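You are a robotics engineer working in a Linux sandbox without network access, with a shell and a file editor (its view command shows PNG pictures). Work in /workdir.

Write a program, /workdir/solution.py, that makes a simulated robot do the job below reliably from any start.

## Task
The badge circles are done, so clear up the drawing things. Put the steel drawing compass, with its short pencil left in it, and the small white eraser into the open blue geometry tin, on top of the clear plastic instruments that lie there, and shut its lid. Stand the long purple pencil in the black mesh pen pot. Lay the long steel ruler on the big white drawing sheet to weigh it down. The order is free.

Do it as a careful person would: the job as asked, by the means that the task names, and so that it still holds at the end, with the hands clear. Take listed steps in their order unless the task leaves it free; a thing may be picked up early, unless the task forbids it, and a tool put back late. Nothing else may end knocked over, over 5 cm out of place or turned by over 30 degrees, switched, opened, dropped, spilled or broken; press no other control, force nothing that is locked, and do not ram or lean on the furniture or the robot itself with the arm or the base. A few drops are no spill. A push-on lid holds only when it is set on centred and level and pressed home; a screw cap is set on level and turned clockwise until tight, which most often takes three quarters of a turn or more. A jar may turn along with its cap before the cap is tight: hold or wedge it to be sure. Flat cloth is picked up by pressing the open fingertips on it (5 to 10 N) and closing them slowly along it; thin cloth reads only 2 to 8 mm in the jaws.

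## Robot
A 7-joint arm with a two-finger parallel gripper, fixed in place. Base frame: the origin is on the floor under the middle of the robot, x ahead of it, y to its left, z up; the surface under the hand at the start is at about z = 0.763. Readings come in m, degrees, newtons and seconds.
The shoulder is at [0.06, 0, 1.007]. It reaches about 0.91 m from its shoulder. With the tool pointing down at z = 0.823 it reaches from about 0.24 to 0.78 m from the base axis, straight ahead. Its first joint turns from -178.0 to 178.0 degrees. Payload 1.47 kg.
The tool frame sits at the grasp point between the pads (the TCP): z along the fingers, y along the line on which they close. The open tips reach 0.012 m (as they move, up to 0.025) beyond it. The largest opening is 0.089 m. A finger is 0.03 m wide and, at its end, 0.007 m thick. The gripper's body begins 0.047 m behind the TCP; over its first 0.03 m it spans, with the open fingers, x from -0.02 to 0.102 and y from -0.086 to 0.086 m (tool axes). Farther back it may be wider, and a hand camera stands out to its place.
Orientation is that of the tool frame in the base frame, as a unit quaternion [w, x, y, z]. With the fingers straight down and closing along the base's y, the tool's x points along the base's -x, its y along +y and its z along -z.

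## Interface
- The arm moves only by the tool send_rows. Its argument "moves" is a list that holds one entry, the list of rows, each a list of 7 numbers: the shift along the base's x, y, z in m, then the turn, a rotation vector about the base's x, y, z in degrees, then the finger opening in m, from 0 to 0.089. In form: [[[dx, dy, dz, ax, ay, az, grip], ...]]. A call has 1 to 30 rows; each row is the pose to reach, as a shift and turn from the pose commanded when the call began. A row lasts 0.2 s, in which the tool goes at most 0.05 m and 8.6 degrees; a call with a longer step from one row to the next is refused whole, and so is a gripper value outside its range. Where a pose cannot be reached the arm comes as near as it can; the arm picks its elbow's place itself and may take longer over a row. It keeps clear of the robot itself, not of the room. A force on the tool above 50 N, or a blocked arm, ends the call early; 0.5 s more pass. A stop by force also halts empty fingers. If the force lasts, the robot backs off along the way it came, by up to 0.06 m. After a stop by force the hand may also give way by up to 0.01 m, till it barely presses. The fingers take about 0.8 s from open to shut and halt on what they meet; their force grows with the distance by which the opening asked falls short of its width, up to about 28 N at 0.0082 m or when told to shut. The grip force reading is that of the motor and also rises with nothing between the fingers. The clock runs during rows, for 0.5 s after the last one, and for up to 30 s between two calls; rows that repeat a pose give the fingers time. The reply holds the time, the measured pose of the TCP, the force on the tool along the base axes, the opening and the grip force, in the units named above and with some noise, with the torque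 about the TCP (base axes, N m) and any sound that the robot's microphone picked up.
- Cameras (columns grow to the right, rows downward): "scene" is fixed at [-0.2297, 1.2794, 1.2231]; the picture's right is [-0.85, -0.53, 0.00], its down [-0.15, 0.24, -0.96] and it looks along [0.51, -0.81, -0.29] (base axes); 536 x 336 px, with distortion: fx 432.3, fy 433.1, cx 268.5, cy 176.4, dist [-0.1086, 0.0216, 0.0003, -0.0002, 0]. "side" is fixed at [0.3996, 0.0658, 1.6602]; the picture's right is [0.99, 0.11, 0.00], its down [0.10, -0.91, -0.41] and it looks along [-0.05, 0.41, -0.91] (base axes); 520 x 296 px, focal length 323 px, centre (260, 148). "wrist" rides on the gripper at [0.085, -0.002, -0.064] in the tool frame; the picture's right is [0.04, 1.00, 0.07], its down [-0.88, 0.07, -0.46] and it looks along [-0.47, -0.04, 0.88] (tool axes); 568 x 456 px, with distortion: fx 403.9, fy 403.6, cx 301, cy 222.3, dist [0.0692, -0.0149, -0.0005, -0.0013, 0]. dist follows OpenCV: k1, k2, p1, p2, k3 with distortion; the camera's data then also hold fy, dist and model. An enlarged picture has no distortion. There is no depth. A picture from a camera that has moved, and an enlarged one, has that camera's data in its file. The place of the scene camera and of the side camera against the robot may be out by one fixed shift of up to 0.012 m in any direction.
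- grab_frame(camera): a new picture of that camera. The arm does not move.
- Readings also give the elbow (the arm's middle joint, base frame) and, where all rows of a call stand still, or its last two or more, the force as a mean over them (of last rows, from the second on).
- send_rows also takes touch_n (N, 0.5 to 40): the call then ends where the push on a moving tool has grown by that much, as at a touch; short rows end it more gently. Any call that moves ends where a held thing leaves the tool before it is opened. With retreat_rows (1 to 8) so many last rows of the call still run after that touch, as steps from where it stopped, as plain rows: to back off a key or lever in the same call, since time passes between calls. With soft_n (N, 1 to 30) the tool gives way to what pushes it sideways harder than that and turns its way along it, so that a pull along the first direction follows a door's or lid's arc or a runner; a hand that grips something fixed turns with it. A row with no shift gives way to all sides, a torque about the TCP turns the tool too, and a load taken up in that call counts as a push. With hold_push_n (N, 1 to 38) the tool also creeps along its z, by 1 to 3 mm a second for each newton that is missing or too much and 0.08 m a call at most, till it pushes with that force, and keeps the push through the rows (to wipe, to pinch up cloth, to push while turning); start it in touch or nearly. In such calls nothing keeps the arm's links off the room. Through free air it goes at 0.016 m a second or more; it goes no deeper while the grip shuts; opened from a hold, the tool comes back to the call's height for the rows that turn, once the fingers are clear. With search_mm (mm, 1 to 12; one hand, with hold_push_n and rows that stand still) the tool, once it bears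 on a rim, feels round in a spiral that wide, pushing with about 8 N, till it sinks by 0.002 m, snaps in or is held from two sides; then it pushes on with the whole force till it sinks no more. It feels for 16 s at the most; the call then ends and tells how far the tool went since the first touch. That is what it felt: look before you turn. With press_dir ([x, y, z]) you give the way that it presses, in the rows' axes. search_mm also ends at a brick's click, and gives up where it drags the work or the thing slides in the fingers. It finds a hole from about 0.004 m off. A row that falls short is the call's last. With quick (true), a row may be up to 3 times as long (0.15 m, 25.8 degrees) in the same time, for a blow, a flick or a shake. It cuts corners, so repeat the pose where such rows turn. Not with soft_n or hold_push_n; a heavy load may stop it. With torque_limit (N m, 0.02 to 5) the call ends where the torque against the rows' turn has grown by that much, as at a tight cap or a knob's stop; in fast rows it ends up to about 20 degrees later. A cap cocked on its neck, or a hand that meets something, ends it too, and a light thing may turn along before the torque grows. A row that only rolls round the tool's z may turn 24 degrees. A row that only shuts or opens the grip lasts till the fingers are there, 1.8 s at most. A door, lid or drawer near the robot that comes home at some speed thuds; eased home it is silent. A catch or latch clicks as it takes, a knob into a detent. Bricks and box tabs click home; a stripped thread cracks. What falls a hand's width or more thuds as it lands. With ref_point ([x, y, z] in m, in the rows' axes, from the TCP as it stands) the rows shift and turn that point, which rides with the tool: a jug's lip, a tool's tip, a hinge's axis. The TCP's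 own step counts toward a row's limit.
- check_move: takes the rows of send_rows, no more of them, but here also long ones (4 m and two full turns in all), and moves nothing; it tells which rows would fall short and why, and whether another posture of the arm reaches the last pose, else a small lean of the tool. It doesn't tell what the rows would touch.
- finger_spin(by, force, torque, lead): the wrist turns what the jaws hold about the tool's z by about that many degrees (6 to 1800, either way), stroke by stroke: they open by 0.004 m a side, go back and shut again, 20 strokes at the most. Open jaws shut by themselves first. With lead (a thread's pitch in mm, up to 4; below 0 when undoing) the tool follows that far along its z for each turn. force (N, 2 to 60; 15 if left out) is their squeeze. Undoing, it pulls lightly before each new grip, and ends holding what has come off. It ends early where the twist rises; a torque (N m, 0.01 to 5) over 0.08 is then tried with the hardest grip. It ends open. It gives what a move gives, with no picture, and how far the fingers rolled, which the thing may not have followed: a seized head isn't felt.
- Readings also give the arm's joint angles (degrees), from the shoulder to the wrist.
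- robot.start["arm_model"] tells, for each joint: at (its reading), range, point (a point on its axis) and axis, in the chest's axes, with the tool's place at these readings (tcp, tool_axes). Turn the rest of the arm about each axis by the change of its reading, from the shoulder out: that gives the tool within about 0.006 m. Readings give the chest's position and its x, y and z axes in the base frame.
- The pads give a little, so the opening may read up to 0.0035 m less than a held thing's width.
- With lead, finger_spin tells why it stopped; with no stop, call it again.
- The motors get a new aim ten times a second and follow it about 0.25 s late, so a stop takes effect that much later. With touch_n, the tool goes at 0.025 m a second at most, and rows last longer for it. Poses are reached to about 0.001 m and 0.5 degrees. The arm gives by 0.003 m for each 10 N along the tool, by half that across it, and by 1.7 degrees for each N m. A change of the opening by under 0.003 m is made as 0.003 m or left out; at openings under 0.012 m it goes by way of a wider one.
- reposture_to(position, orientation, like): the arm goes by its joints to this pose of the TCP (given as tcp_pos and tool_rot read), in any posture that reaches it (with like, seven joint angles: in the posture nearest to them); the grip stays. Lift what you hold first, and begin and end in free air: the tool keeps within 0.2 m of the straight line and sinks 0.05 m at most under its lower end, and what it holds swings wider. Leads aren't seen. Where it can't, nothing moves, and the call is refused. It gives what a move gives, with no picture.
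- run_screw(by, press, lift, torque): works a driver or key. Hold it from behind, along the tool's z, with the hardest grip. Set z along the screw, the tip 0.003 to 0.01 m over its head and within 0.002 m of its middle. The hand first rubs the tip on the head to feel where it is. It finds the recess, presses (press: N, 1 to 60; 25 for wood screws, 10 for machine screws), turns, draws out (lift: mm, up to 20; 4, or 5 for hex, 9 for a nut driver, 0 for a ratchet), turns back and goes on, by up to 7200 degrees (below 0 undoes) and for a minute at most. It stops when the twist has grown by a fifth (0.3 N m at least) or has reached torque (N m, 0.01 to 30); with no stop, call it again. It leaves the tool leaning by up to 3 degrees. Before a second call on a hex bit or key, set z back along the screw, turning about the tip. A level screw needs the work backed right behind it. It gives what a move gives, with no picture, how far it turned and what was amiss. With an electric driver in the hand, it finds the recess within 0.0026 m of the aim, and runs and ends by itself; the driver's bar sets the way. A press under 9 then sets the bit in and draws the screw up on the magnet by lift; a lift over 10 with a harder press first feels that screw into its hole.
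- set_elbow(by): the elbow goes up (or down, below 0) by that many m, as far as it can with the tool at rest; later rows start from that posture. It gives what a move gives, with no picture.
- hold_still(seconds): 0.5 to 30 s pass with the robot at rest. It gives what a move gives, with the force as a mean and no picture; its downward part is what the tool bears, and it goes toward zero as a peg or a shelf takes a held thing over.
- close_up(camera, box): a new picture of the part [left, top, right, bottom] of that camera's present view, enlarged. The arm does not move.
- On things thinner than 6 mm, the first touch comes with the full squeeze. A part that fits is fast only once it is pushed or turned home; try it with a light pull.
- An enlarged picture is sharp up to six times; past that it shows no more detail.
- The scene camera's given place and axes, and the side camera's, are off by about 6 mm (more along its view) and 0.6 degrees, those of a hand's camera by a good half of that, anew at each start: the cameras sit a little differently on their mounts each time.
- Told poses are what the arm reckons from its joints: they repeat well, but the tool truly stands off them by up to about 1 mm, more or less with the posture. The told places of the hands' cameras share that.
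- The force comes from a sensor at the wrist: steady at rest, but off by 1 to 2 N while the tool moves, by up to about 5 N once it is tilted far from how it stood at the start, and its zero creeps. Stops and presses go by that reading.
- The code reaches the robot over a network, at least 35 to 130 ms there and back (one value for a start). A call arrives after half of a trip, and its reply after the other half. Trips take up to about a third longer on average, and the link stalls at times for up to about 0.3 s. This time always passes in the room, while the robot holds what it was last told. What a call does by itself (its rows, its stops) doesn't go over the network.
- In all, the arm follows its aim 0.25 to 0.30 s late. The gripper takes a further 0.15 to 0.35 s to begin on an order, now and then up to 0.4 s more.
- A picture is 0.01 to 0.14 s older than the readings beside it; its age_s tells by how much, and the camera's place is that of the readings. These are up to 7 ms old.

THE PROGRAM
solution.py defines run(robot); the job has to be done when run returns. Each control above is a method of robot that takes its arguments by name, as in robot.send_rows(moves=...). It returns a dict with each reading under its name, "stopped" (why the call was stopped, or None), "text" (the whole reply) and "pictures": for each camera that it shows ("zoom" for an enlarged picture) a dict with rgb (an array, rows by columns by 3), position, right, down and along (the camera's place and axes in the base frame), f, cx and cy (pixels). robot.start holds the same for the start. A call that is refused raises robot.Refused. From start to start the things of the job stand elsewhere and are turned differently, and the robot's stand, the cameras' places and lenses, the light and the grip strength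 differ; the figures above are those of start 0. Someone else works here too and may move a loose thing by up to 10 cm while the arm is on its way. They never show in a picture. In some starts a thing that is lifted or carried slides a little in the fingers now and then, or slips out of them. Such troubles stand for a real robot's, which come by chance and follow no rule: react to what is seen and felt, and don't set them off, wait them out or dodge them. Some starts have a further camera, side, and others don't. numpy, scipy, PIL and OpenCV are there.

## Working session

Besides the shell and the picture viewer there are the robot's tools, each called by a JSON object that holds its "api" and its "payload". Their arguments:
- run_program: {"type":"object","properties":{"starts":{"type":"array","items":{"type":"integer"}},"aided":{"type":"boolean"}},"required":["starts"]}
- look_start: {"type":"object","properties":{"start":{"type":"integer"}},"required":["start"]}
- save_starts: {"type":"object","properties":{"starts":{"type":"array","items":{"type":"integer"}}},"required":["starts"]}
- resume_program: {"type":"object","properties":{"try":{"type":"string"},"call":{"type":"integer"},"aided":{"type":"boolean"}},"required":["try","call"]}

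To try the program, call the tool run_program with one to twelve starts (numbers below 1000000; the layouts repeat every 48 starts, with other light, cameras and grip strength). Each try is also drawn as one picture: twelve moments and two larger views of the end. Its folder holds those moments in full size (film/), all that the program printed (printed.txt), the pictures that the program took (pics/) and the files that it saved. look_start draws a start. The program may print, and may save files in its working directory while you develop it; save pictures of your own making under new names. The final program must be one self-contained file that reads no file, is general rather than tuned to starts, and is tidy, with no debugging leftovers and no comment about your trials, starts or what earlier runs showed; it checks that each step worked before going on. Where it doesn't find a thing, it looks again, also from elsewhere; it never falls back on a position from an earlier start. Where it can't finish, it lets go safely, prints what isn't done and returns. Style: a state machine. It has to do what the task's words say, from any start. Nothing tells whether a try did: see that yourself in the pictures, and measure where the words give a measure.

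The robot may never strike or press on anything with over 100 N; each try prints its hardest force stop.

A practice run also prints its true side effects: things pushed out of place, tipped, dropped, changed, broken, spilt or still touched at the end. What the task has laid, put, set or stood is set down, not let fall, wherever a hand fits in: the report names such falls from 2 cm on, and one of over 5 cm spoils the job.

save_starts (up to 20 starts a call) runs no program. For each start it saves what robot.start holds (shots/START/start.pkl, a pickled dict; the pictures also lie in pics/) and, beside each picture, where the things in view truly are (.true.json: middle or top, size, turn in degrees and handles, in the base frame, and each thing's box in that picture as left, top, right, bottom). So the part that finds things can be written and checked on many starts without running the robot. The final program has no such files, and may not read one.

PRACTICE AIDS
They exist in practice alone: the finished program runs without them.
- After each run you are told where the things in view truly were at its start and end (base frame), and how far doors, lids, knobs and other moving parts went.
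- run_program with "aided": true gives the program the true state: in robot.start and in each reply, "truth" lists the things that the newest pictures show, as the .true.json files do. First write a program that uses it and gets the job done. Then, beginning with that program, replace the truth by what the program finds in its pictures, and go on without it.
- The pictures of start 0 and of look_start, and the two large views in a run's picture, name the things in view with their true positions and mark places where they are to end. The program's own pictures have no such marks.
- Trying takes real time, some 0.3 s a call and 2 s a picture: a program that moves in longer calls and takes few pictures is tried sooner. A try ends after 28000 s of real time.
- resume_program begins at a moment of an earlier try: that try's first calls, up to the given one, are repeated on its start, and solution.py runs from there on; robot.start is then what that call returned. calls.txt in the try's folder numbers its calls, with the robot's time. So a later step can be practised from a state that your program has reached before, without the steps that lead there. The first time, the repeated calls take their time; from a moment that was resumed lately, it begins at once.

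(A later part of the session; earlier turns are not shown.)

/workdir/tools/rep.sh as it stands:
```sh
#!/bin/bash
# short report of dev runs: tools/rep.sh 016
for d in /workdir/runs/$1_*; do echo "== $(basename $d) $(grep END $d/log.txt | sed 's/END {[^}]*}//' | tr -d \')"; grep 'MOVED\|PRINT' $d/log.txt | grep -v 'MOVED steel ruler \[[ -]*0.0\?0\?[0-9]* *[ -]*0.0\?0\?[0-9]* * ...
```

{"api": "run_program", "payload": {"starts": [108,109,110,111,112,113,114,115,116,117,118,119], "aided": true}}

```text
start 108: the program ran to its end; ended at 428 s after 230 calls; force stops 0; side effects: none; picture: runs/027_start108/film.png
truly, at the start (base frame, m): drawing compass middle [0.571, 0.381, 0.76], turned -56.0 degrees; geometry tin inside top [0.512, 0.133, 0.756], turned 141.0 degrees; eraser middle [0.694, 0.259, 0.76], turned 177.0 degrees; geometry tin lid middle [0.482, 0.095, 0.824], turned to 92.3 degrees (shut 0.0, open 115.0); long pencil middle [0.346, 0.352, 0.758], turned 46.0 degrees; pen pot top [0.178, 0.385, 0.758], turned -67.0 degrees; steel ruler middle [0.398, 0.088, 0.755], turned -58.0 degrees; drawing sheet middle [0.415, 0.582, 0.755], its own corners [[0.238, 0.622, 0.755], [0.436, 0.401, 0.755], [0.592, 0.541, 0.755], [0.394, 0.762, 0.755]], 100% lying open; pen pot middle [0.178, 0.385, 0.803], turned -67.0 degrees; set square middle [0.471, 0.166, 0.757], turned 141.0 degrees; compass head middle [0.531, 0.383, 0.76], turned to 11.8 degrees (shut 0.0, open 48.0); geometry tin middle [0.512, 0.133, 0.765], turned 141.0 degrees; compass needle leg middle [0.565, 0.402, 0.758], turned to 23.6 degrees (shut 6.0, open 90.0); short pencil middle [0.588, 0.377, 0.76], turned 20.0 degrees; compass clamp nut middle [0.606, 0.375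, 0.76], turned to 0.0 degrees (shut 0.0, open 180.0); protractor middle [0.542, 0.108, 0.757], turned 143.0 degrees
truly, at the end (base frame, m): drawing compass middle [0.498, 0.142, 0.763], turned -111.0 degrees; geometry tin inside top [0.512, 0.133, 0.756], turned 141.0 degrees; eraser middle [0.563, 0.095, 0.764], turned -129.0 degrees; geometry tin lid middle [0.514, 0.135, 0.777], turned to -0.0 degrees (shut 0.0, open 115.0); long pencil middle [0.168, 0.391, 0.825], turned -36.0 degrees; pen pot top [0.178, 0.385, 0.758], turned -67.0 degrees; steel ruler middle [0.42, 0.592, 0.755], turned -22.0 degrees; drawing sheet middle [0.415, 0.582, 0.755], its own corners [[0.238, 0.622, 0.755], [0.436, 0.401, 0.755], [0.592, 0.541, 0.755], [0.394, 0.762, 0.755]], 100% lying open; pen pot middle [0.178, 0.385, 0.803], turned -67.0 degrees; compass head middle [0.476, 0.175, 0.763], turned to 11.8 degrees (shut 0.0, open 48.0)
truly, parts that move: geometry tin lid turns from 0 (shut) to 115 (open) degrees: 92.3 at the start, -0 to 110.5 on the way, -0 at the end; compass head turns from 0 (shut) to 48 (open) degrees: 11.8 at the start, 11.8 to 11.8 on the way, 11.8 at the end; compass needle leg turns from 6 (shut) to 90 (open) degrees: 23.6 at the start, 23.6 to 23.6 on the way, 23.6 at the end; compass clamp nut turns from 0 (shut) to 180 (open) degrees: 0 at the start, 0 to 0 on the way, 0 at the end
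[102 shut_lid] lid: the tin is no longer where it was

start 109: the program ran to its end; ended at 416 s after 223 calls; force stops 0; side effects: none; picture: runs/027_start109/film.png
truly, at the start (base frame, m): drawing compass middle [0.491, 0.516, 0.767], turned -58.0 degrees; geometry tin inside top [0.471, 0.265, 0.763], turned 138.0 degrees; eraser middle [0.637, 0.3, 0.767], turned 143.0 degrees; geometry tin lid middle [0.438, 0.23, 0.831], turned to 92.2 degrees (shut 0.0, open 115.0); long pencil middle [0.33, 0.381, 0.765], turned -166.0 degrees; pen pot top [0.066, 0.625, 0.765], turned 162.0 degrees; steel ruler middle [0.24, 0.31, 0.762], turned -43.0 degrees; drawing sheet middle [0.324, 0.685, 0.761], its own corners [[0.143, 0.706, 0.761], [0.364, 0.508, 0.761], [0.504, 0.664, 0.761], [0.284, 0.862, 0.761]], 100% lying open; set square middle [0.431, 0.301, 0.764], turned 138.0 degrees; geometry tin middle [0.471, 0.265, 0.772], turned 138.0 degrees; protractor middle [0.5, 0.239, 0.764], turned 140.0 degrees; compass head middle [0.452, 0.519, 0.767], turned to 11.8 degrees (shut 0.0, open 48.0); short pencil middle [0.509, 0.511, 0.767], turned 17.0 degrees; compass needle leg middle [0.487, 0.537, 0.765], turned to 23.6 degrees (shut 6.0, open 90.0); pen pot middle [0.066, 0.625, 0.81], turned 162.0 degrees
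truly, at the end (base frame, m): drawing compass middle [0.457, 0.276, 0.77], turned -114.0 degrees; geometry tin inside top [0.471, 0.266, 0.763], turned 138.0 degrees; eraser middle [0.519, 0.226, 0.771], turned -132.0 degrees; geometry tin lid middle [0.473, 0.268, 0.784], turned to -0.0 degrees (shut 0.0, open 115.0); long pencil middle [0.044, 0.635, 0.842], turned 160.0 degrees; pen pot top [0.066, 0.625, 0.765], turned 162.0 degrees; steel ruler middle [0.338, 0.69, 0.762], turned -68.0 degrees; drawing sheet middle [0.324, 0.686, 0.762], its own corners [[0.143, 0.706, 0.761], [0.365, 0.509, 0.766], [0.505, 0.665, 0.761], [0.283, 0.863, 0.761]], 100% lying open; pen pot middle [0.066, 0.625, 0.81], turned 162.0 degrees; paper offcut middle [0.078, 0.831, 0.761], its own corners [[0.039, 0.83, 0.761], [0.111, 0.81, 0.761], [0.117, 0.833, 0.761], [0.045, 0.853, 0.761]], 100% lying open
truly, parts that move: geometry tin lid turns from 0 (shut) to 115 (open) degrees: 92.2 at the start, -0 to 109.8 on the way, -0 at the end; compass head turns from 0 (shut) to 48 (open) degrees: 11.8 at the start, 11.8 to 11.8 on the way, 11.8 at the end; compass needle leg turns from 6 (shut) to 90 (open) degrees: 23.6 at the start, 23.6 to 23.6 on the way, 23.6 at the end; compass clamp nut turns from 0 (shut) to 180 (open) degrees: 0 at the start, 0 to 0 on the way, 0 at the end

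start 110: the program ran to its end; ended at 410 s after 232 calls; force stops 0; side effects: none; picture: runs/027_start110/film.png
truly, at the start (base frame, m): drawing compass middle [0.615, 0.406, 0.772], turned -69.0 degrees; geometry tin inside top [0.51, 0.211, 0.769], turned 130.0 degrees; eraser middle [0.747, 0.234, 0.773], turned 129.0 degrees; geometry tin lid middle [0.474, 0.18, 0.837], turned to 91.0 degrees (shut 0.0, open 115.0); long pencil middle [0.395, 0.317, 0.771], turned -122.0 degrees; pen pot top [0.216, 0.594, 0.771], turned 166.0 degrees; steel ruler middle [0.319, 0.243, 0.767], turned -51.0 degrees; drawing sheet middle [0.477, 0.594, 0.767], its own corners [[0.302, 0.643, 0.767], [0.489, 0.412, 0.767], [0.652, 0.544, 0.767], [0.466, 0.775, 0.767]], 100% lying open; set square middle [0.477, 0.251, 0.77], turned 130.0 degrees; geometry tin middle [0.51, 0.211, 0.778], turned 130.0 degrees; protractor middle [0.535, 0.181, 0.77], turned 132.0 degrees; compass head middle [0.576, 0.416, 0.773], turned to 11.8 degrees (shut 0.0, open 48.0); short pencil middle [0.631, 0.398, 0.773], turned 6.0 degrees; compass needle leg middle [0.614, 0.427, 0.771], turned to 23.6 degrees (shut 6.0, open 90.0); compass clamp nut middle [0.648, 0.392, 0.773], turned to 0.0 degrees (shut 0.0, open 180.0); pen pot middle [0.216, 0.594, 0.816], turned 166.0 degrees
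truly, at the end (base frame, m): drawing compass middle [0.497, 0.223, 0.776], turned -122.0 degrees; geometry tin inside top [0.511, 0.211, 0.769], turned 130.0 degrees; eraser middle [0.554, 0.164, 0.776], turned 40.0 degrees; geometry tin lid middle [0.513, 0.213, 0.79], turned to -0.0 degrees (shut 0.0, open 115.0); long pencil middle [0.206, 0.604, 0.841], turned 140.0 degrees; pen pot top [0.216, 0.594, 0.771], turned 166.0 degrees; steel ruler middle [0.491, 0.594, 0.768], turned -77.0 degrees; drawing sheet middle [0.477, 0.593, 0.767], its own corners [[0.303, 0.643, 0.767], [0.488, 0.412, 0.767], [0.652, 0.543, 0.767], [0.466, 0.775, 0.767]], 100% lying open; pen pot middle [0.216, 0.594, 0.816], turned 166.0 degrees; paper offcut middle [0.258, 0.777, 0.767], its own corners [[0.219, 0.782, 0.767], [0.287, 0.751, 0.767], [0.297, 0.773, 0.767], [0.229, 0.804, 0.767]], 100% lying open; paper offcut middle [0.34, 0.827, 0.767], its own corners [[0.33, 0.859, 0.767], [0.32, 0.801, 0.767], [0.351, 0.796, 0.767], [0.361, 0.853, 0.767]], 100% lying open
truly, parts that move: geometry tin lid turns from 0 (shut) to 115 (open) degrees: 91 at the start, -0 to 109.3 on the way, -0 at the end; compass head turns from 0 (shut) to 48 (open) degrees: 11.8 at the start, 11.8 to 11.8 on the way, 11.8 at the end; compass needle leg turns from 6 (shut) to 90 (open) degrees: 23.6 at the start, 23.6 to 23.6 on the way, 23.6 at the end; compass clamp nut turns from 0 (shut) to 180 (open) degrees: 0 at the start, 0 to 0 on the way, 0 at the end; glue stick knob turns from 0 (shut) to 180 (open) degrees: -0 at the start, -0 to -0 on the way, -0 at the end

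start 111: the program ran to its end; ended at 371 s after 206 calls; force stops 0; side effects: none; picture: runs/027_start111/film.png
truly, at the start (base frame, m): drawing compass middle [0.584, 0.468, 0.759], turned -30.0 degrees; geometry tin inside top [0.521, 0.263, 0.756], turned 158.0 degrees; eraser middle [0.758, 0.292, 0.76], turned -82.0 degrees; geometry tin lid middle [0.496, 0.201, 0.819], turned to 114.9 degrees (shut 0.0, open 115.0); long pencil middle [0.343, 0.447, 0.758], turned 68.0 degrees; pen pot top [0.086, 0.549, 0.758], turned -4.0 degrees; steel ruler middle [0.252, 0.348, 0.754], turned -59.0 degrees; drawing sheet middle [0.435, 0.657, 0.754], its own corners [[0.258, 0.698, 0.754], [0.457, 0.477, 0.754], [0.613, 0.617, 0.754], [0.414, 0.838, 0.754]], 100% lying open; pen pot middle [0.086, 0.549, 0.803], turned -4.0 degrees
truly, at the end (base frame, m): geometry tin inside top [0.522, 0.263, 0.756], turned 158.0 degrees; eraser middle [0.581, 0.243, 0.763], turned -111.0 degrees; geometry tin lid middle [0.523, 0.266, 0.777], turned to -0.0 degrees (shut 0.0, open 115.0); long pencil middle [0.076, 0.556, 0.825], turned -25.0 degrees; pen pot top [0.086, 0.549, 0.758], turned -4.0 degrees; steel ruler middle [0.447, 0.658, 0.755], turned -76.0 degrees; drawing sheet middle [0.436, 0.657, 0.754], its own corners [[0.259, 0.699, 0.754], [0.456, 0.477, 0.754], [0.613, 0.616, 0.754], [0.416, 0.838, 0.754]], 100% lying open; pen pot middle [0.086, 0.549, 0.803], turned -4.0 degrees; left table drawer middle [0.309, 0.527, 0.659], slid to 0.0 (shut 0.0, open 0.3); paper offcut middle [0.207, 0.829, 0.754], its own corners [[0.167, 0.832, 0.754], [0.237, 0.804, 0.754], [0.246, 0.827, 0.754], [0.176, 0.854, 0.754]], 100% lying open
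truly, parts that move: geometry tin lid turns from 0 (shut) to 115 (open) degrees: 114.9 at the start, -0 to 115 on the way, -0 at the end; compass head turns from 0 (shut) to 48 (open) degrees: 11.8 at the start, 11.8 to 11.8 on the way, 11.8 at the end; compass needle leg turns from 6 (shut) to 90 (open) degrees: 23.6 at the start, 23.6 to 23.6 on the way, 23.6 at the end; compass clamp nut turns from 0 (shut) to 180 (open) degrees: 0 at the start, 0 to 0 on the way, 0 at the end; left table drawer slides from 0 (shut) to 300 (open) mm: 0 at the start, 0 to 0 on the way, 0 at the end; glue stick knob turns from 0 (shut) to 180 (open) degrees: -0 at the start, -0 to -0 on the way, -0 at the end

start 112: the program ran to its end; ended at 396 s after 216 calls; force stops 0; side effects: none; picture: runs/027_start112/film.png
truly, at the start (base frame, m): drawing compass middle [0.536, 0.493, 0.763], turned -37.0 degrees; geometry tin inside top [0.489, 0.261, 0.759], turned -168.0 degrees; eraser middle [0.703, 0.378, 0.763], turned -178.0 degrees; geometry tin lid middle [0.502, 0.201, 0.825], turned to 108.7 degrees (shut 0.0, open 115.0); long pencil middle [0.334, 0.414, 0.761], turned -45.0 degrees; pen pot top [0.098, 0.571, 0.761], turned -42.0 degrees; steel ruler middle [0.102, 0.384, 0.758], turned -42.0 degrees; drawing sheet middle [0.351, 0.657, 0.758], its own corners [[0.17, 0.672, 0.758], [0.398, 0.481, 0.758], [0.533, 0.642, 0.758], [0.305, 0.833, 0.758]], 100% lying open; pen pot middle [0.098, 0.571, 0.806], turned -42.0 degrees; set square middle [0.437, 0.25, 0.76], turned -168.0 degrees; compass head middle [0.497, 0.482, 0.763], turned to 11.8 degrees (shut 0.0, open 48.0); geometry tin middle [0.489, 0.261, 0.768], turned -168.0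 degrees; left table drawer middle [0.245, 0.51, 0.663], slid to 0.0 (shut 0.0, open 0.3); compass needle leg middle [0.524, 0.511, 0.761], turned to 23.6 degrees (shut 6.0, open 90.0); protractor middle [0.527, 0.269, 0.76], turned -166.0 degrees; short pencil middle [0.554, 0.495, 0.763], turned 38.0 degrees
truly, at the end (base frame, m): drawing compass middle [0.474, 0.256, 0.766], turned -60.0 degrees; geometry tin inside top [0.49, 0.262, 0.759], turned -168.0 degrees; eraser middle [0.551, 0.277, 0.767], turned -77.0 degrees; geometry tin lid middle [0.489, 0.265, 0.78], turned to -0.0 degrees (shut 0.0, open 115.0); long pencil middle [0.085, 0.577, 0.831], turned 155.0 degrees; pen pot top [0.098, 0.571, 0.761], turned -42.0 degrees; steel ruler middle [0.366, 0.662, 0.758], turned -68.0 degrees; drawing sheet middle [0.35, 0.657, 0.758], its own corners [[0.169, 0.669, 0.758], [0.399, 0.482, 0.758], [0.532, 0.644, 0.758], [0.302, 0.832, 0.758]], 100% lying open; pen pot middle [0.098, 0.571, 0.806], turned -42.0 degrees; left table drawer middle [0.245, 0.51, 0.663], slid to 0.0 (shut 0.0, open 0.3); paper offcut middle [0.101, 0.795, 0.758], its own corners [[0.061, 0.792, 0.758], [0.134, 0.775, 0.758], [0.14, 0.798, 0.758], [0.067, 0.815, 0.758]], 100% lying open
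truly, parts that move: geometry tin lid turns from 0 (shut) to 115 (open) degrees: 108.7 at the start, -0 to 108.7 on the way, -0 at the end; compass head turns from 0 (shut) to 48 (open) degrees: 11.8 at the start, 11.8 to 11.8 on the way, 11.8 at the end; left table drawer slides from 0 (shut) to 300 (open) mm: 0 at the start, 0 to 0 on the way, 0 at the end; compass needle leg turns from 6 (shut) to 90 (open) degrees: 23.6 at the start, 23.6 to 23.6 on the way, 23.6 at the end; right table drawer slides from 0 (shut) to 300 (open) mm: 0 at the start, 0 to 0 on the way, 0 at the end; compass clamp nut turns from 0 (shut) to 180 (open) degrees: 0 at the start, 0 to 0 on the way, 0 at the end; glue stick knob turns from 0 (shut) to 180 (open) degrees: -0 at the start, -0 to -0 on the way, -0 at the end

start 113: the program ran to its end; ended at 368 s after 200 calls; force stops 0; side effects: none; picture: runs/027_start113/film.png
truly, at the start (base frame, m): drawing compass middle [0.585, 0.501, 0.769], turned -39.0 degrees; geometry tin inside top [0.538, 0.161, 0.765], turned 89.0 degrees; eraser middle [0.754, 0.395, 0.769], turned -83.0 degrees; geometry tin lid middle [0.478, 0.162, 0.831], turned to 106.3 degrees (shut 0.0, open 115.0); long pencil middle [0.371, 0.448, 0.767], turned 47.0 degrees; pen pot top [0.253, 0.542, 0.767], turned 35.0 degrees; steel ruler middle [0.265, 0.357, 0.764], turned 141.0 degrees; drawing sheet middle [0.411, 0.685, 0.763], its own corners [[0.23, 0.709, 0.763], [0.448, 0.507, 0.763], [0.591, 0.661, 0.763], [0.373, 0.863, 0.763]], 100% lying open; protractor middle [0.537, 0.122, 0.766], turned 91.0 degrees; geometry tin middle [0.538, 0.161, 0.774], turned 89.0 degrees; set square middle [0.539, 0.214, 0.766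], turned 89.0 degrees
truly, at the end (base frame, m): drawing compass middle [0.547, 0.145, 0.772], turned 17.0 degrees; geometry tin inside top [0.539, 0.162, 0.765], turned 89.0 degrees; eraser middle [0.542, 0.225, 0.772], turned -1.0 degrees; geometry tin lid middle [0.542, 0.161, 0.786], turned to -0.0 degrees (shut 0.0, open 115.0); long pencil middle [0.244, 0.551, 0.835], turned -41.0 degrees; pen pot top [0.253, 0.542, 0.767], turned 35.0 degrees; steel ruler middle [0.405, 0.685, 0.764], turned 168.0 degrees; drawing sheet middle [0.41, 0.687, 0.763], its own corners [[0.23, 0.711, 0.763], [0.447, 0.509, 0.763], [0.59, 0.663, 0.763], [0.373, 0.865, 0.763]], 100% lying open; pen pot middle [0.253, 0.542, 0.812], turned 35.0 degrees; left table drawer middle [0.297, 0.543, 0.668], slid to 0.0 (shut 0.0, open 0.3)
truly, parts that move: geometry tin lid turns from 0 (shut) to 115 (open) degrees: 106.3 at the start, -0 to 106.4 on the way, -0 at the end; compass head turns from 0 (shut) to 48 (open) degrees: 11.8 at the start, 11.8 to 11.8 on the way, 11.8 at the end; compass needle leg turns from 6 (shut) to 90 (open) degrees: 23.6 at the start, 23.6 to 23.6 on the way, 23.6 at the end; compass clamp nut turns from 0 (shut) to 180 (open) degrees: 0 at the start, 0 to 0 on the way, 0 at the end; left table drawer slides from 0 (shut) to 300 (open) mm: 0 at the start, 0 to 0 on the way, 0 at the end; right table drawer slides from 0 (shut) to 300 (open) mm: 0 at the start, 0 to 0 on the way, 0 at the end; glue stick knob turns from 0 (shut) to 180 (open) degrees: -0 at the start, -0 to -0 on the way, -0 at the end
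[165 lay_ruler] ruler: the arm was stopped in row 23: the held thing left the tool; the commanded pose is now the measured one

start 114: the program ran to its end; ended at 440 s after 257 calls; force stops 0; side effects: none; picture: runs/027_start114/film.png
truly, at the start (base frame, m): drawing compass middle [0.628, 0.428, 0.773], turned -64.0 degrees; geometry tin inside top [0.582, 0.252, 0.77], turned 93.0 degrees; eraser middle [0.809, 0.265, 0.774], turned -22.0 degrees; geometry tin lid middle [0.534, 0.25, 0.838], turned to 91.7 degrees (shut 0.0, open 115.0); long pencil middle [0.464, 0.375, 0.771], turned 41.0 degrees; pen pot top [0.283, 0.523, 0.772], turned 130.0 degrees; steel ruler middle [0.433, 0.173, 0.768], turned 122.0 degrees; drawing sheet middle [0.487, 0.641, 0.768], its own corners [[0.312, 0.692, 0.768], [0.496, 0.459, 0.768], [0.661, 0.589, 0.768], [0.477, 0.822, 0.768]], 100% lying open
truly, at the end (base frame, m): drawing compass middle [0.593, 0.236, 0.776], turned 21.0 degrees; geometry tin inside top [0.584, 0.253, 0.77], turned 93.0 degrees; eraser middle [0.58, 0.316, 0.777], turned 2.0 degrees; geometry tin lid middle [0.587, 0.253, 0.79], turned to -0.0 degrees (shut 0.0, open 115.0); long pencil middle [0.276, 0.533, 0.839], turned -47.0 degrees; pen pot top [0.283, 0.523, 0.772], turned 130.0 degrees; steel ruler middle [0.502, 0.643, 0.769], turned 101.0 degrees; drawing sheet middle [0.487, 0.641, 0.768], its own corners [[0.313, 0.693, 0.768], [0.497, 0.46, 0.768], [0.662, 0.59, 0.768], [0.478, 0.823, 0.768]], 100% lying open; pen pot middle [0.283, 0.523, 0.817], turned 130.0 degrees; left table drawer middle [0.352, 0.518, 0.673], slid to 0.0 (shut 0.0, open 0.3)
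truly, parts that move: geometry tin lid turns from 0 (shut) to 115 (open) degrees: 91.7 at the start, -0 to 109.9 on the way, -0 at the end; compass head turns from 0 (shut) to 48 (open) degrees: 11.8 at the start, 11.8 to 11.8 on the way, 11.8 at the end; compass needle leg turns from 6 (shut) to 90 (open) degrees: 23.6 at the start, 23.6 to 23.6 on the way, 23.6 at the end; compass clamp nut turns from 0 (shut) to 180 (open) degrees: 0 at the start, 0 to 0 on the way, 0 at the end; silver safety pin point turns from 0 (shut) to 28 (open) degrees: 0 at the start, 0 to 0 on the way, 0 at the end; left table drawer slides from 0 (shut) to 300 (open) mm: 0 at the start, 0 to 0 on the way, 0 at the end
[143 slide_ruler] ruler: the ruler is no longer where it was

start 115: the program ran to its end; ended at 922 s after 596 calls; force stops 0; side effects: none; picture: runs/027_start115/film.png
truly, at the start (base frame, m): drawing compass middle [0.567, 0.472, 0.765], turned -46.0 degrees; geometry tin inside top [0.526, 0.259, 0.762], turned 139.0 degrees; eraser middle [0.767, 0.332, 0.766], turned 115.0 degrees; geometry tin lid middle [0.494, 0.222, 0.83], turned to 92.8 degrees (shut 0.0, open 115.0); long pencil middle [0.358, 0.42, 0.763], turned -58.0 degrees; pen pot top [0.257, 0.528, 0.764], turned 29.0 degrees; steel ruler middle [0.208, 0.43, 0.76], turned 145.0 degrees; drawing sheet middle [0.42, 0.673, 0.76], its own corners [[0.242, 0.712, 0.76], [0.443, 0.493, 0.76], [0.597, 0.635, 0.76], [0.397, 0.854, 0.76]], 100% lying open; pen pot middle [0.257, 0.528, 0.809], turned 29.0 degrees; set square middle [0.485, 0.294, 0.762], turned 139.0 degrees; geometry tin middle [0.526, 0.259, 0.771], turned 139.0 degrees; protractor middle [0.555, 0.234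, 0.762], turned 141.0 degrees
truly, at the end (base frame, m): drawing compass middle [0.511, 0.269, 0.768], turned -113.0 degrees; geometry tin inside top [0.526, 0.26, 0.762], turned 139.0 degrees; eraser middle [0.574, 0.22, 0.769], turned 49.0 degrees; geometry tin lid middle [0.528, 0.262, 0.782], turned to -0.0 degrees (shut 0.0, open 115.0); long pencil middle [0.245, 0.537, 0.833], turned 138.0 degrees; pen pot top [0.257, 0.528, 0.764], turned 29.0 degrees; steel ruler middle [0.215, 0.461, 0.76], turned 119.0 degrees; drawing sheet middle [0.42, 0.673, 0.76], its own corners [[0.242, 0.712, 0.76], [0.443, 0.493, 0.76], [0.597, 0.635, 0.76], [0.397, 0.854, 0.76]], 100% lying open; pen pot middle [0.257, 0.528, 0.809], turned 29.0 degrees; left table drawer middle [0.295, 0.541, 0.665], slid to 0.0 (shut 0.0, open 0.3); compass head middle [0.491, 0.303, 0.769], turned to 11.8 degrees (shut 0.0, open 48.0); set square middle [0.486, 0.294, 0.762], turned 139.0 degrees; compass needle leg middle [0.526, 0.285, 0.767], turned to 23.6 degrees (shut 6.0, open 90.0); short pencil middle [0.517, 0.252, 0.769], turned -37.0 degrees; geometry tin middle [0.526, 0.26, 0.771], turned 139.0 degrees
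truly, parts that move: geometry tin lid turns from 0 (shut) to 115 (open) degrees: 92.8 at the start, -0 to 110.1 on the way, -0 at the end; right table drawer slides from 0 (shut) to 300 (open) mm: 0 at the start, 0 to 0 on the way, 0 at the end; compass head turns from 0 (shut) to 48 (open) degrees: 11.8 at the start, 11.8 to 11.8 on the way, 11.8 at the end; compass needle leg turns from 6 (shut) to 90 (open) degrees: 23.6 at the start, 23.6 to 23.6 on the way, 23.6 at the end; compass clamp nut turns from 0 (shut) to 180 (open) degrees: 0 at the start, 0 to 0 on the way, 0 at the end; stapler arm turns from 0 (shut) to 6 (open) degrees: -0 at the start, -0 to -0 on the way, -0 at the end; left table drawer slides from 0 (shut) to 300 (open) mm: 0 at the start, 0 to 0 on the way, 0 at the end
[181 slide_ruler] ruler: the ruler is no longer where it was
[211 slide_ruler] ruler: the hand cannot lead it to the edge
[238 slide_ruler] ruler: the hand cannot lead it to the edge
[265 slide_ruler] ruler: the hand cannot lead it to the edge
[292 slide_ruler] ruler: the hand cannot lead it to the edge
[319 slide_ruler] ruler: the hand cannot lead it to the edge
[346 slide_ruler] ruler: the hand cannot lead it to the edge
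[373 slide_ruler] ruler: the hand cannot lead it to the edge
[400 slide_ruler] ruler: the hand cannot lead it to the edge
[427 slide_ruler] ruler: the hand cannot lead it to the edge
[454 slide_ruler] ruler: the hand cannot lead it to the edge
[481 slide_ruler] ruler: the hand cannot lead it to the edge
[508 slide_ruler] ruler: the hand cannot lead it to the edge
[535 slide_ruler] ruler: the hand cannot lead it to the edge
[562 slide_ruler] ruler: the hand cannot lead it to the edge
[596 withdraw] Not done: the ruler is not on the drawing sheet.

start 116: the program ran to its end; ended at 411 s after 228 calls; force stops 0; side effects: none; picture: runs/027_start116/film.png
truly, at the start (base frame, m): drawing compass middle [0.58, 0.4, 0.768], turned -62.0 degrees; geometry tin inside top [0.531, 0.182, 0.765], turned 137.0 degrees; eraser middle [0.777, 0.293, 0.769], turned 173.0 degrees; geometry tin lid middle [0.499, 0.149, 0.833], turned to 89.6 degrees (shut 0.0, open 115.0); long pencil middle [0.422, 0.338, 0.767], turned 26.0 degrees; pen pot top [0.226, 0.397, 0.767], turned -42.0 degrees; steel ruler middle [0.415, 0.151, 0.763], turned 143.0 degrees; drawing sheet middle [0.435, 0.609, 0.763], its own corners [[0.259, 0.653, 0.763], [0.453, 0.428, 0.763], [0.612, 0.565, 0.763], [0.418, 0.79, 0.763]], 100% lying open; pen pot middle [0.226, 0.397, 0.812], turned -42.0 degrees; compass head middle [0.541, 0.406, 0.769], turned to 11.8 degrees (shut 0.0, open 48.0); set square middle [0.493, 0.219, 0.766], turned 137.0 degrees; compass needle leg middle [0.577, 0.421, 0.767], turned to 23.6 degrees (shut 6.0, open 90.0); short pencil middle [0.597, 0.394, 0.769], turned 13.0 degrees; compass clamp nut middle [0.615, 0.389, 0.769], turned to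 0.0 degrees (shut 0.0, open 180.0); geometry tin middle [0.531, 0.182, 0.774], turned 137.0 degrees; protractor middle [0.56, 0.155, 0.766], turned 139.0 degrees
truly, at the end (base frame, m): drawing compass middle [0.518, 0.193, 0.772], turned -116.0 degrees; geometry tin inside top [0.532, 0.182, 0.765], turned 137.0 degrees; eraser middle [0.579, 0.14, 0.772], turned -134.0 degrees; geometry tin lid middle [0.534, 0.185, 0.786], turned to -0.0 degrees (shut 0.0, open 115.0); long pencil middle [0.217, 0.404, 0.834], turned -41.0 degrees; pen pot top [0.226, 0.397, 0.767], turned -42.0 degrees; steel ruler middle [0.438, 0.619, 0.764], turned 155.0 degrees; drawing sheet middle [0.435, 0.608, 0.763], its own corners [[0.259, 0.652, 0.763], [0.452, 0.427, 0.763], [0.612, 0.564, 0.763], [0.418, 0.789, 0.763]], 100% lying open; pen pot middle [0.226, 0.397, 0.812], turned -42.0 degrees; compass head middle [0.499, 0.229, 0.772], turned to 11.8 degrees (shut 0.0, open 48.0); set square middle [0.494, 0.219, 0.766], turned 137.0 degrees; short pencil middle [0.523, 0.176, 0.772], turned -41.0 degrees
truly, parts that move: geometry tin lid turns from 0 (shut) to 115 (open) degrees: 89.6 at the start, -0 to 109.7 on the way, -0 at the end; compass head turns from 0 (shut) to 48 (open) degrees: 11.8 at the start, 11.8 to 11.8 on the way, 11.8 at the end; compass needle leg turns from 6 (shut) to 90 (open) degrees: 23.6 at the start, 23.6 to 23.6 on the way, 23.6 at the end; compass clamp nut turns from 0 (shut) to 180 (open) degrees: 0 at the start, 0 to 0 on the way, 0 at the end; glue stick knob turns from 0 (shut) to 180 (open) degrees: -0 at the start, -0 to -0 on the way, -0 at the end; stapler arm turns from 0 (shut) to 6 (open) degrees: -0 at the start, -0 to -0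 on the way, -0 at the end

start 117: the program ran to its end; ended at 408 s after 234 calls; force stops 0; side effects: none; picture: runs/027_start117/film.png
truly, at the start (base frame, m): drawing compass middle [0.53, 0.429, 0.763], turned -63.0 degrees; geometry tin inside top [0.492, 0.199, 0.76], turned 154.0 degrees; eraser middle [0.634, 0.322, 0.764], turned 176.0 degrees; geometry tin lid middle [0.471, 0.156, 0.828], turned to 92.4 degrees (shut 0.0, open 115.0); long pencil middle [0.335, 0.329, 0.761], turned -102.0 degrees; pen pot top [0.063, 0.554, 0.762], turned 85.0 degrees; steel ruler middle [0.233, 0.254, 0.758], turned -47.0 degrees; drawing sheet middle [0.367, 0.61, 0.758], its own corners [[0.189, 0.646, 0.758], [0.393, 0.43, 0.758], [0.545, 0.575, 0.758], [0.341, 0.79, 0.758]], 100% lying open; pen pot middle [0.063, 0.554, 0.807], turned 85.0 degrees; compass head middle [0.491, 0.436, 0.763], turned to 11.8 degrees (shut 0.0, open 48.0); set square middle [0.445, 0.223, 0.76], turned 154.0 degrees; compass needle leg middle [0.527, 0.451, 0.761], turned to 23.6 degrees (shut 6.0, open 90.0); short pencil middle [0.547, 0.423, 0.763], turned 12.0 degrees; geometry tin middle [0.492, 0.199, 0.769], turned 154.0 degrees; compass clamp nut middle [0.565, 0.419, 0.764], turned to 0.0 degrees (shut 0.0, open 180.0)
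truly, at the end (base frame, m): drawing compass middle [0.477, 0.205, 0.766], turned -98.0 degrees; geometry tin inside top [0.492, 0.2, 0.76], turned 154.0 degrees; eraser middle [0.549, 0.173, 0.767], turned -117.0 degrees; geometry tin lid middle [0.494, 0.203, 0.78], turned to -0.0 degrees (shut 0.0, open 115.0); long pencil middle [0.05, 0.559, 0.831], turned 160.0 degrees; pen pot top [0.063, 0.554, 0.762], turned 85.0 degrees; steel ruler middle [0.38, 0.614, 0.759], turned -73.0 degrees; drawing sheet middle [0.366, 0.61, 0.758], its own corners [[0.188, 0.644, 0.758], [0.394, 0.431, 0.758], [0.545, 0.577, 0.758], [0.338, 0.79, 0.758]], 100% lying open; pen pot middle [0.063, 0.554, 0.807], turned 85.0 degrees; paper offcut middle [0.134, 0.776, 0.758], its own corners [[0.094, 0.778, 0.758], [0.165, 0.752, 0.758], [0.173, 0.774, 0.758], [0.103, 0.8, 0.758]], 100% lying open
truly, parts that move: geometry tin lid turns from 0 (shut) to 115 (open) degrees: 92.4 at the start, -0 to 110.3 on the way, -0 at the end; compass head turns from 0 (shut) to 48 (open) degrees: 11.8 at the start, 11.8 to 11.8 on the way, 11.8 at the end; compass needle leg turns from 6 (shut) to 90 (open) degrees: 23.6 at the start, 23.6 to 23.6 on the way, 23.6 at the end; compass clamp nut turns from 0 (shut) to 180 (open) degrees: 0 at the start, 0 to 0 on the way, 0 at the end; glue stick knob turns from 0 (shut) to 180 (open) degrees: -0 at the start, -0 to -0 on the way, -0 at the end

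start 118: the program ran to its end; ended at 401 s after 215 calls; force stops 0; side effects: none; picture: runs/027_start118/film.png
truly, at the start (base frame, m): drawing compass middle [0.519, 0.507, 0.756], turned -58.0 degrees; geometry tin inside top [0.55, 0.222, 0.753], turned 126.0 degrees; eraser middle [0.729, 0.37, 0.757], turned 46.0 degrees; geometry tin lid middle [0.506, 0.19, 0.82], turned to 100.0 degrees (shut 0.0, open 115.0); long pencil middle [0.337, 0.398, 0.755], turned -98.0 degrees; pen pot top [0.029, 0.539, 0.755], turned 47.0 degrees; steel ruler middle [0.268, 0.311, 0.751], turned -38.0 degrees; drawing sheet middle [0.356, 0.691, 0.751], its own corners [[0.175, 0.709, 0.751], [0.399, 0.514, 0.751], [0.537, 0.673, 0.751], [0.312, 0.867, 0.751]], 100% lying open; pen pot middle [0.029, 0.539, 0.8], turned 47.0 degrees; compass head middle [0.479, 0.51, 0.756], turned to 11.8 degrees (shut 0.0, open 48.0); compass needle leg middle [0.514, 0.528, 0.755], turned to 23.6 degrees (shut 6.0, open 90.0); short pencil middle [0.536, 0.503, 0.757], turned 17.0 degrees; left table drawer middle [0.246, 0.545, 0.656], slid to 0.0 (shut 0.0, open 0.3); compass clamp nut middle [0.554, 0.499, 0.757], turned to 0.0 degrees (shut 0.0, open 180.0)
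truly, at the end (base frame, m): drawing compass middle [0.54, 0.234, 0.76], turned -125.0 degrees; geometry tin inside top [0.551, 0.223, 0.753], turned 126.0 degrees; eraser middle [0.59, 0.174, 0.76], turned 36.0 degrees; geometry tin lid middle [0.553, 0.225, 0.774], turned to -0.0 degrees (shut 0.0, open 115.0); long pencil middle [0.014, 0.541, 0.824], turned 163.0 degrees; pen pot top [0.029, 0.539, 0.755], turned 47.0 degrees; steel ruler middle [0.37, 0.697, 0.752], turned -67.0 degrees; drawing sheet middle [0.356, 0.691, 0.751], its own corners [[0.175, 0.709, 0.751], [0.398, 0.514, 0.751], [0.537, 0.672, 0.751], [0.313, 0.868, 0.751]], 100% lying open; pen pot middle [0.029, 0.539, 0.8], turned 47.0 degrees; left table drawer middle [0.246, 0.545, 0.656], slid to 0.0 (shut 0.0, open 0.3); paper offcut middle [0.107, 0.833, 0.751], its own corners [[0.068, 0.83, 0.751], [0.141, 0.812, 0.751], [0.147, 0.835, 0.751], [0.074, 0.854, 0.751]], 100% lying open
truly, parts that move: geometry tin lid turns from 0 (shut) to 115 (open) degrees: 100 at the start, -0 to 110.7 on the way, -0 at the end; compass head turns from 0 (shut) to 48 (open) degrees: 11.8 at the start, 11.8 to 11.8 on the way, 11.8 at the end; compass needle leg turns from 6 (shut) to 90 (open) degrees: 23.6 at the start, 23.6 to 23.6 on the way, 23.6 at the end; left table drawer slides from 0 (shut) to 300 (open) mm: 0 at the start, 0 to 0 on the way, 0 at the end; compass clamp nut turns from 0 (shut) to 180 (open) degrees: 0 at the start, 0 to 0 on the way, 0 at the end; right table drawer slides from 0 (shut) to 300 (open) mm: 0 at the start, 0 to 0 on the way, 0 at the end; stapler arm turns from 0 (shut) to 6 (open) degrees: -0 at the start, -0 to -0 on the way, -0 at the end

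start 119: the program ran to its end; ended at 389 s after 222 calls; force stops 0; side effects: none; picture: runs/027_start119/film.png
truly, at the start (base frame, m): drawing compass middle [0.656, 0.408, 0.758], turned -68.0 degrees; geometry tin inside top [0.532, 0.207, 0.755], turned 107.0 degrees; eraser middle [0.764, 0.188, 0.759], turned 71.0 degrees; geometry tin lid middle [0.482, 0.192, 0.822], turned to 97.0 degrees (shut 0.0, open 115.0); long pencil middle [0.428, 0.32, 0.756], turned -111.0 degrees; pen pot top [0.351, 0.479, 0.757], turned -37.0 degrees; steel ruler middle [0.333, 0.264, 0.753], turned -55.0 degrees; drawing sheet middle [0.527, 0.596, 0.753], its own corners [[0.353, 0.648, 0.753], [0.536, 0.414, 0.753], [0.701, 0.544, 0.753], [0.518, 0.778, 0.753]], 100% lying open; protractor middle [0.544, 0.17, 0.756], turned 109.0 degrees; geometry tin middle [0.532, 0.207, 0.764], turned 107.0 degrees
truly, at the end (base frame, m): drawing compass middle [0.545, 0.194, 0.762], turned 35.0 degrees; geometry tin inside top [0.533, 0.208, 0.755], turned 107.0 degrees; eraser middle [0.516, 0.269, 0.762], turned 17.0 degrees; geometry tin lid middle [0.536, 0.209, 0.776], turned to -0.0 degrees (shut 0.0, open 115.0); long pencil middle [0.342, 0.49, 0.827], turned 128.0 degrees; pen pot top [0.351, 0.479, 0.757], turned -37.0 degrees; steel ruler middle [0.539, 0.597, 0.754], turned -78.0 degrees; drawing sheet middle [0.527, 0.596, 0.753], its own corners [[0.353, 0.648, 0.753], [0.536, 0.414, 0.753], [0.701, 0.544, 0.753], [0.518, 0.778, 0.753]], 100% lying open; pen pot middle [0.351, 0.479, 0.802], turned -37.0 degrees; set square middle [0.517, 0.258, 0.756], turned 107.0 degrees; geometry tin middle [0.533, 0.208, 0.764], turned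 107.0 degrees; compass needle leg middle [0.524, 0.188, 0.76], turned to 23.6 degrees (shut 6.0, open 90.0); short pencil middle [0.549, 0.212, 0.762], turned 110.0 degrees; protractor middle [0.544, 0.17, 0.756], turned 109.0 degrees; compass head middle [0.543, 0.154, 0.762], turned to 11.8 degrees (shut 0.0, open 48.0)
truly, parts that move: geometry tin lid turns from 0 (shut) to 115 (open) degrees: 97 at the start, -0 to 111 on the way, -0 at the end; compass head turns from 0 (shut) to 48 (open) degrees: 11.8 at the start, 11.8 to 11.8 on the way, 11.8 at the end; compass needle leg turns from 6 (shut) to 90 (open) degrees: 23.6 at the start, 23.6 to 23.6 on the way, 23.6 at the end; compass clamp nut turns from 0 (shut) to 180 (open) degrees: 0 at the start, 0 to 0 on the way, 0 at the end
```

```bash
cd /workdir; tools/rep.sh 027 4; grep -v '   \. ' runs/027_start115/log.txt | awk -F'[][ ]' '$2>=110 && $2<=240' | cut -c1-220 | head -80
```

```text
== 027_start108 [230 428s]  {survey: 1, compass: 2, eraser: 2, lid: 2, ruler: 3, pencil: 2} real 497 cpu 42
[102 196s] PRINT lid: the tin is no longer where it was
== 027_start109 [223 415s]  {survey: 1, compass: 2, eraser: 2, lid: 1, ruler: 3, pencil: 2} real 479 cpu 41
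== 027_start110 [232 410s]  {survey: 1, compass: 2, eraser: 2, lid: 1, ruler: 3, pencil: 2} real 476 cpu 41
[160 275s] MOVED long pencil [0.009 0.003 0.   ] now [0.404, 0.32, 0.771] tcp [0.3443, 0.2503, 0.7918] last seen at call 159
== 027_start111 [206 371s]  {survey: 1, compass: 2, eraser: 2, lid: 1, ruler: 3, pencil: 2} real 419 cpu 39
== 027_start112 [216 396s]  {survey: 1, compass: 2, eraser: 2, lid: 1, ruler: 3, pencil: 2} real 426 cpu 40
== 027_start113 [200 368s]  {survey: 1, compass: 2, eraser: 2, lid: 1, ruler: 3, pencil: 2} real 404 cpu 40
[165 306s] PRINT ruler: the arm was stopped in row 23: the held thing left the tool; the commanded pose is now the measured one
== 027_start114 [257 440s]  {survey: 1, compass: 2, eraser: 2, lid: 1, ruler: 4, pencil: 2} real 487 cpu 45
[143 255s] PRINT ruler: the ruler is no longer where it was
== 027_start115 [596 922s]  {survey: 1, compass: 2, eraser: 2, lid: 1, ruler: 16, pencil: 2} real 834 cpu 91
[181 320s] PRINT ruler: the ruler is no longer where it was
[211 362s] PRINT ruler: the hand cannot lead it to the edge
[238 400s] PRINT ruler: the hand cannot lead it to the edge
[265 439s] PRINT ruler: the hand cannot lead it to the edge
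== 027_start116 [228 411s]  {survey: 1, compass: 2, eraser: 2, lid: 1, ruler: 3, pencil: 2} real 453 cpu 41
== 027_start117 [234 408s]  {survey: 1, compass: 2, eraser: 2, lid: 1, ruler: 3, pencil: 2} real 474 cpu 41
== 027_start118 [215 401s]  {survey: 1, compass: 2, eraser: 2, lid: 1, ruler: 3, pencil: 2} real 450 cpu 41
== 027_start119 [222 389s]  {survey: 1, compass: 2, eraser: 2, lid: 1, ruler: 3, pencil: 2} real 449 cpu 40
[112 210s]  seek shut_lid tin at [0.526  0.2593] yaw 139 err 0.8mm -0d score 0.80 seen 1.00
[112 210s]  lid 0 -0.0
[112 210s] STATE tick_off lid
[112 210s] STATE choose lid
[112 210s] STATE look_at_sheet ruler
[112 210s]  overview sheet at [0.4213 0.6736] yaw 132 err 1.6mm -0d score 0.58 seen 0.64
[116 219s]  seek look_at_sheet sheet at [0.4211 0.6726] yaw 132 err 1.6mm -0d score 0.92 seen 1.00
[116 219s] STATE size_up_ruler ruler
[116 219s]  overview ruler at [0.2092 0.43  ] yaw 145 err 1.2mm -0d score 0.80 seen 1.00
[119 226s]  seek size_up_ruler ruler at [0.2089 0.4296] yaw 145 err 1.0mm -0d score 0.86 seen 1.00
[119 226s] STATE slide_ruler ruler
[138 251s]    unreachable would fall short: row 5, 6 (row 5: the arm would meet the robot's body; short by 0.025 m and 0.0 degrees; another posture of the arm reaches the last 
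[145 261s]  confirm ruler at [0.2092 0.4288] yaw 145 err 1.7mm -0d score 0.23 seen 0.25 known off 1
[150 274s] STATE choose ruler
[150 274s] STATE look_at_sheet ruler
[154 282s]  seek look_at_sheet sheet at [0.4209 0.6727] yaw 132 err 1.3mm -0d score 0.92 seen 1.00
[154 282s] STATE size_up_ruler ruler
[157 287s]  seek size_up_ruler ruler at [0.1947 0.3973] yaw 119 err 1.0mm -0d score 0.78 seen 1.00
[157 287s] STATE slide_ruler ruler
[181 320s]  confirm ruler at [0.2012 0.3919] yaw 116 err 70.5mm -3d score -0.01 seen 0.49 known off 67
[181 320s] PRINT ruler: the ruler is no longer where it was
[181 320s] STATE recover ruler
[182 322s] STATE choose ruler
[182 322s] STATE look_at_sheet ruler
[186 328s]  seek look_at_sheet sheet at [0.4208 0.6727] yaw 132 err 1.3mm -0d score 0.92 seen 1.00
[186 328s] STATE size_up_ruler ruler
[189 333s]  seek size_up_ruler ruler at [0.2158 0.4601] yaw 119 err 1.2mm -0d score 0.87 seen 1.00
[192 336s]  seek size_up_ruler ruler at [0.2159 0.4599] yaw 119 err 1.5mm -0d score 0.87 seen 1.00
[192 336s] STATE slide_ruler ruler
[211 362s] PRINT ruler: the hand cannot lead it to the edge
[211 362s] STATE recover ruler
[212 365s] STATE choose ruler
[212 365s] STATE look_at_sheet ruler
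[216 369s]  seek look_at_sheet sheet at [0.421  0.6728] yaw 132 err 1.4mm -0d score 0.92 seen 1.00
[216 369s] STATE size_up_ruler ruler
[219 374s]  seek size_up_ruler ruler at [0.2156 0.4602] yaw 119 err 1.0mm -0d score 0.87 seen 1.00
[219 374s] STATE slide_ruler ruler
[238 400s] PRINT ruler: the hand cannot lead it to the edge
[238 400s] STATE recover ruler
[239 403s] STATE choose ruler
[239 403s] STATE look_at_sheet ruler
```

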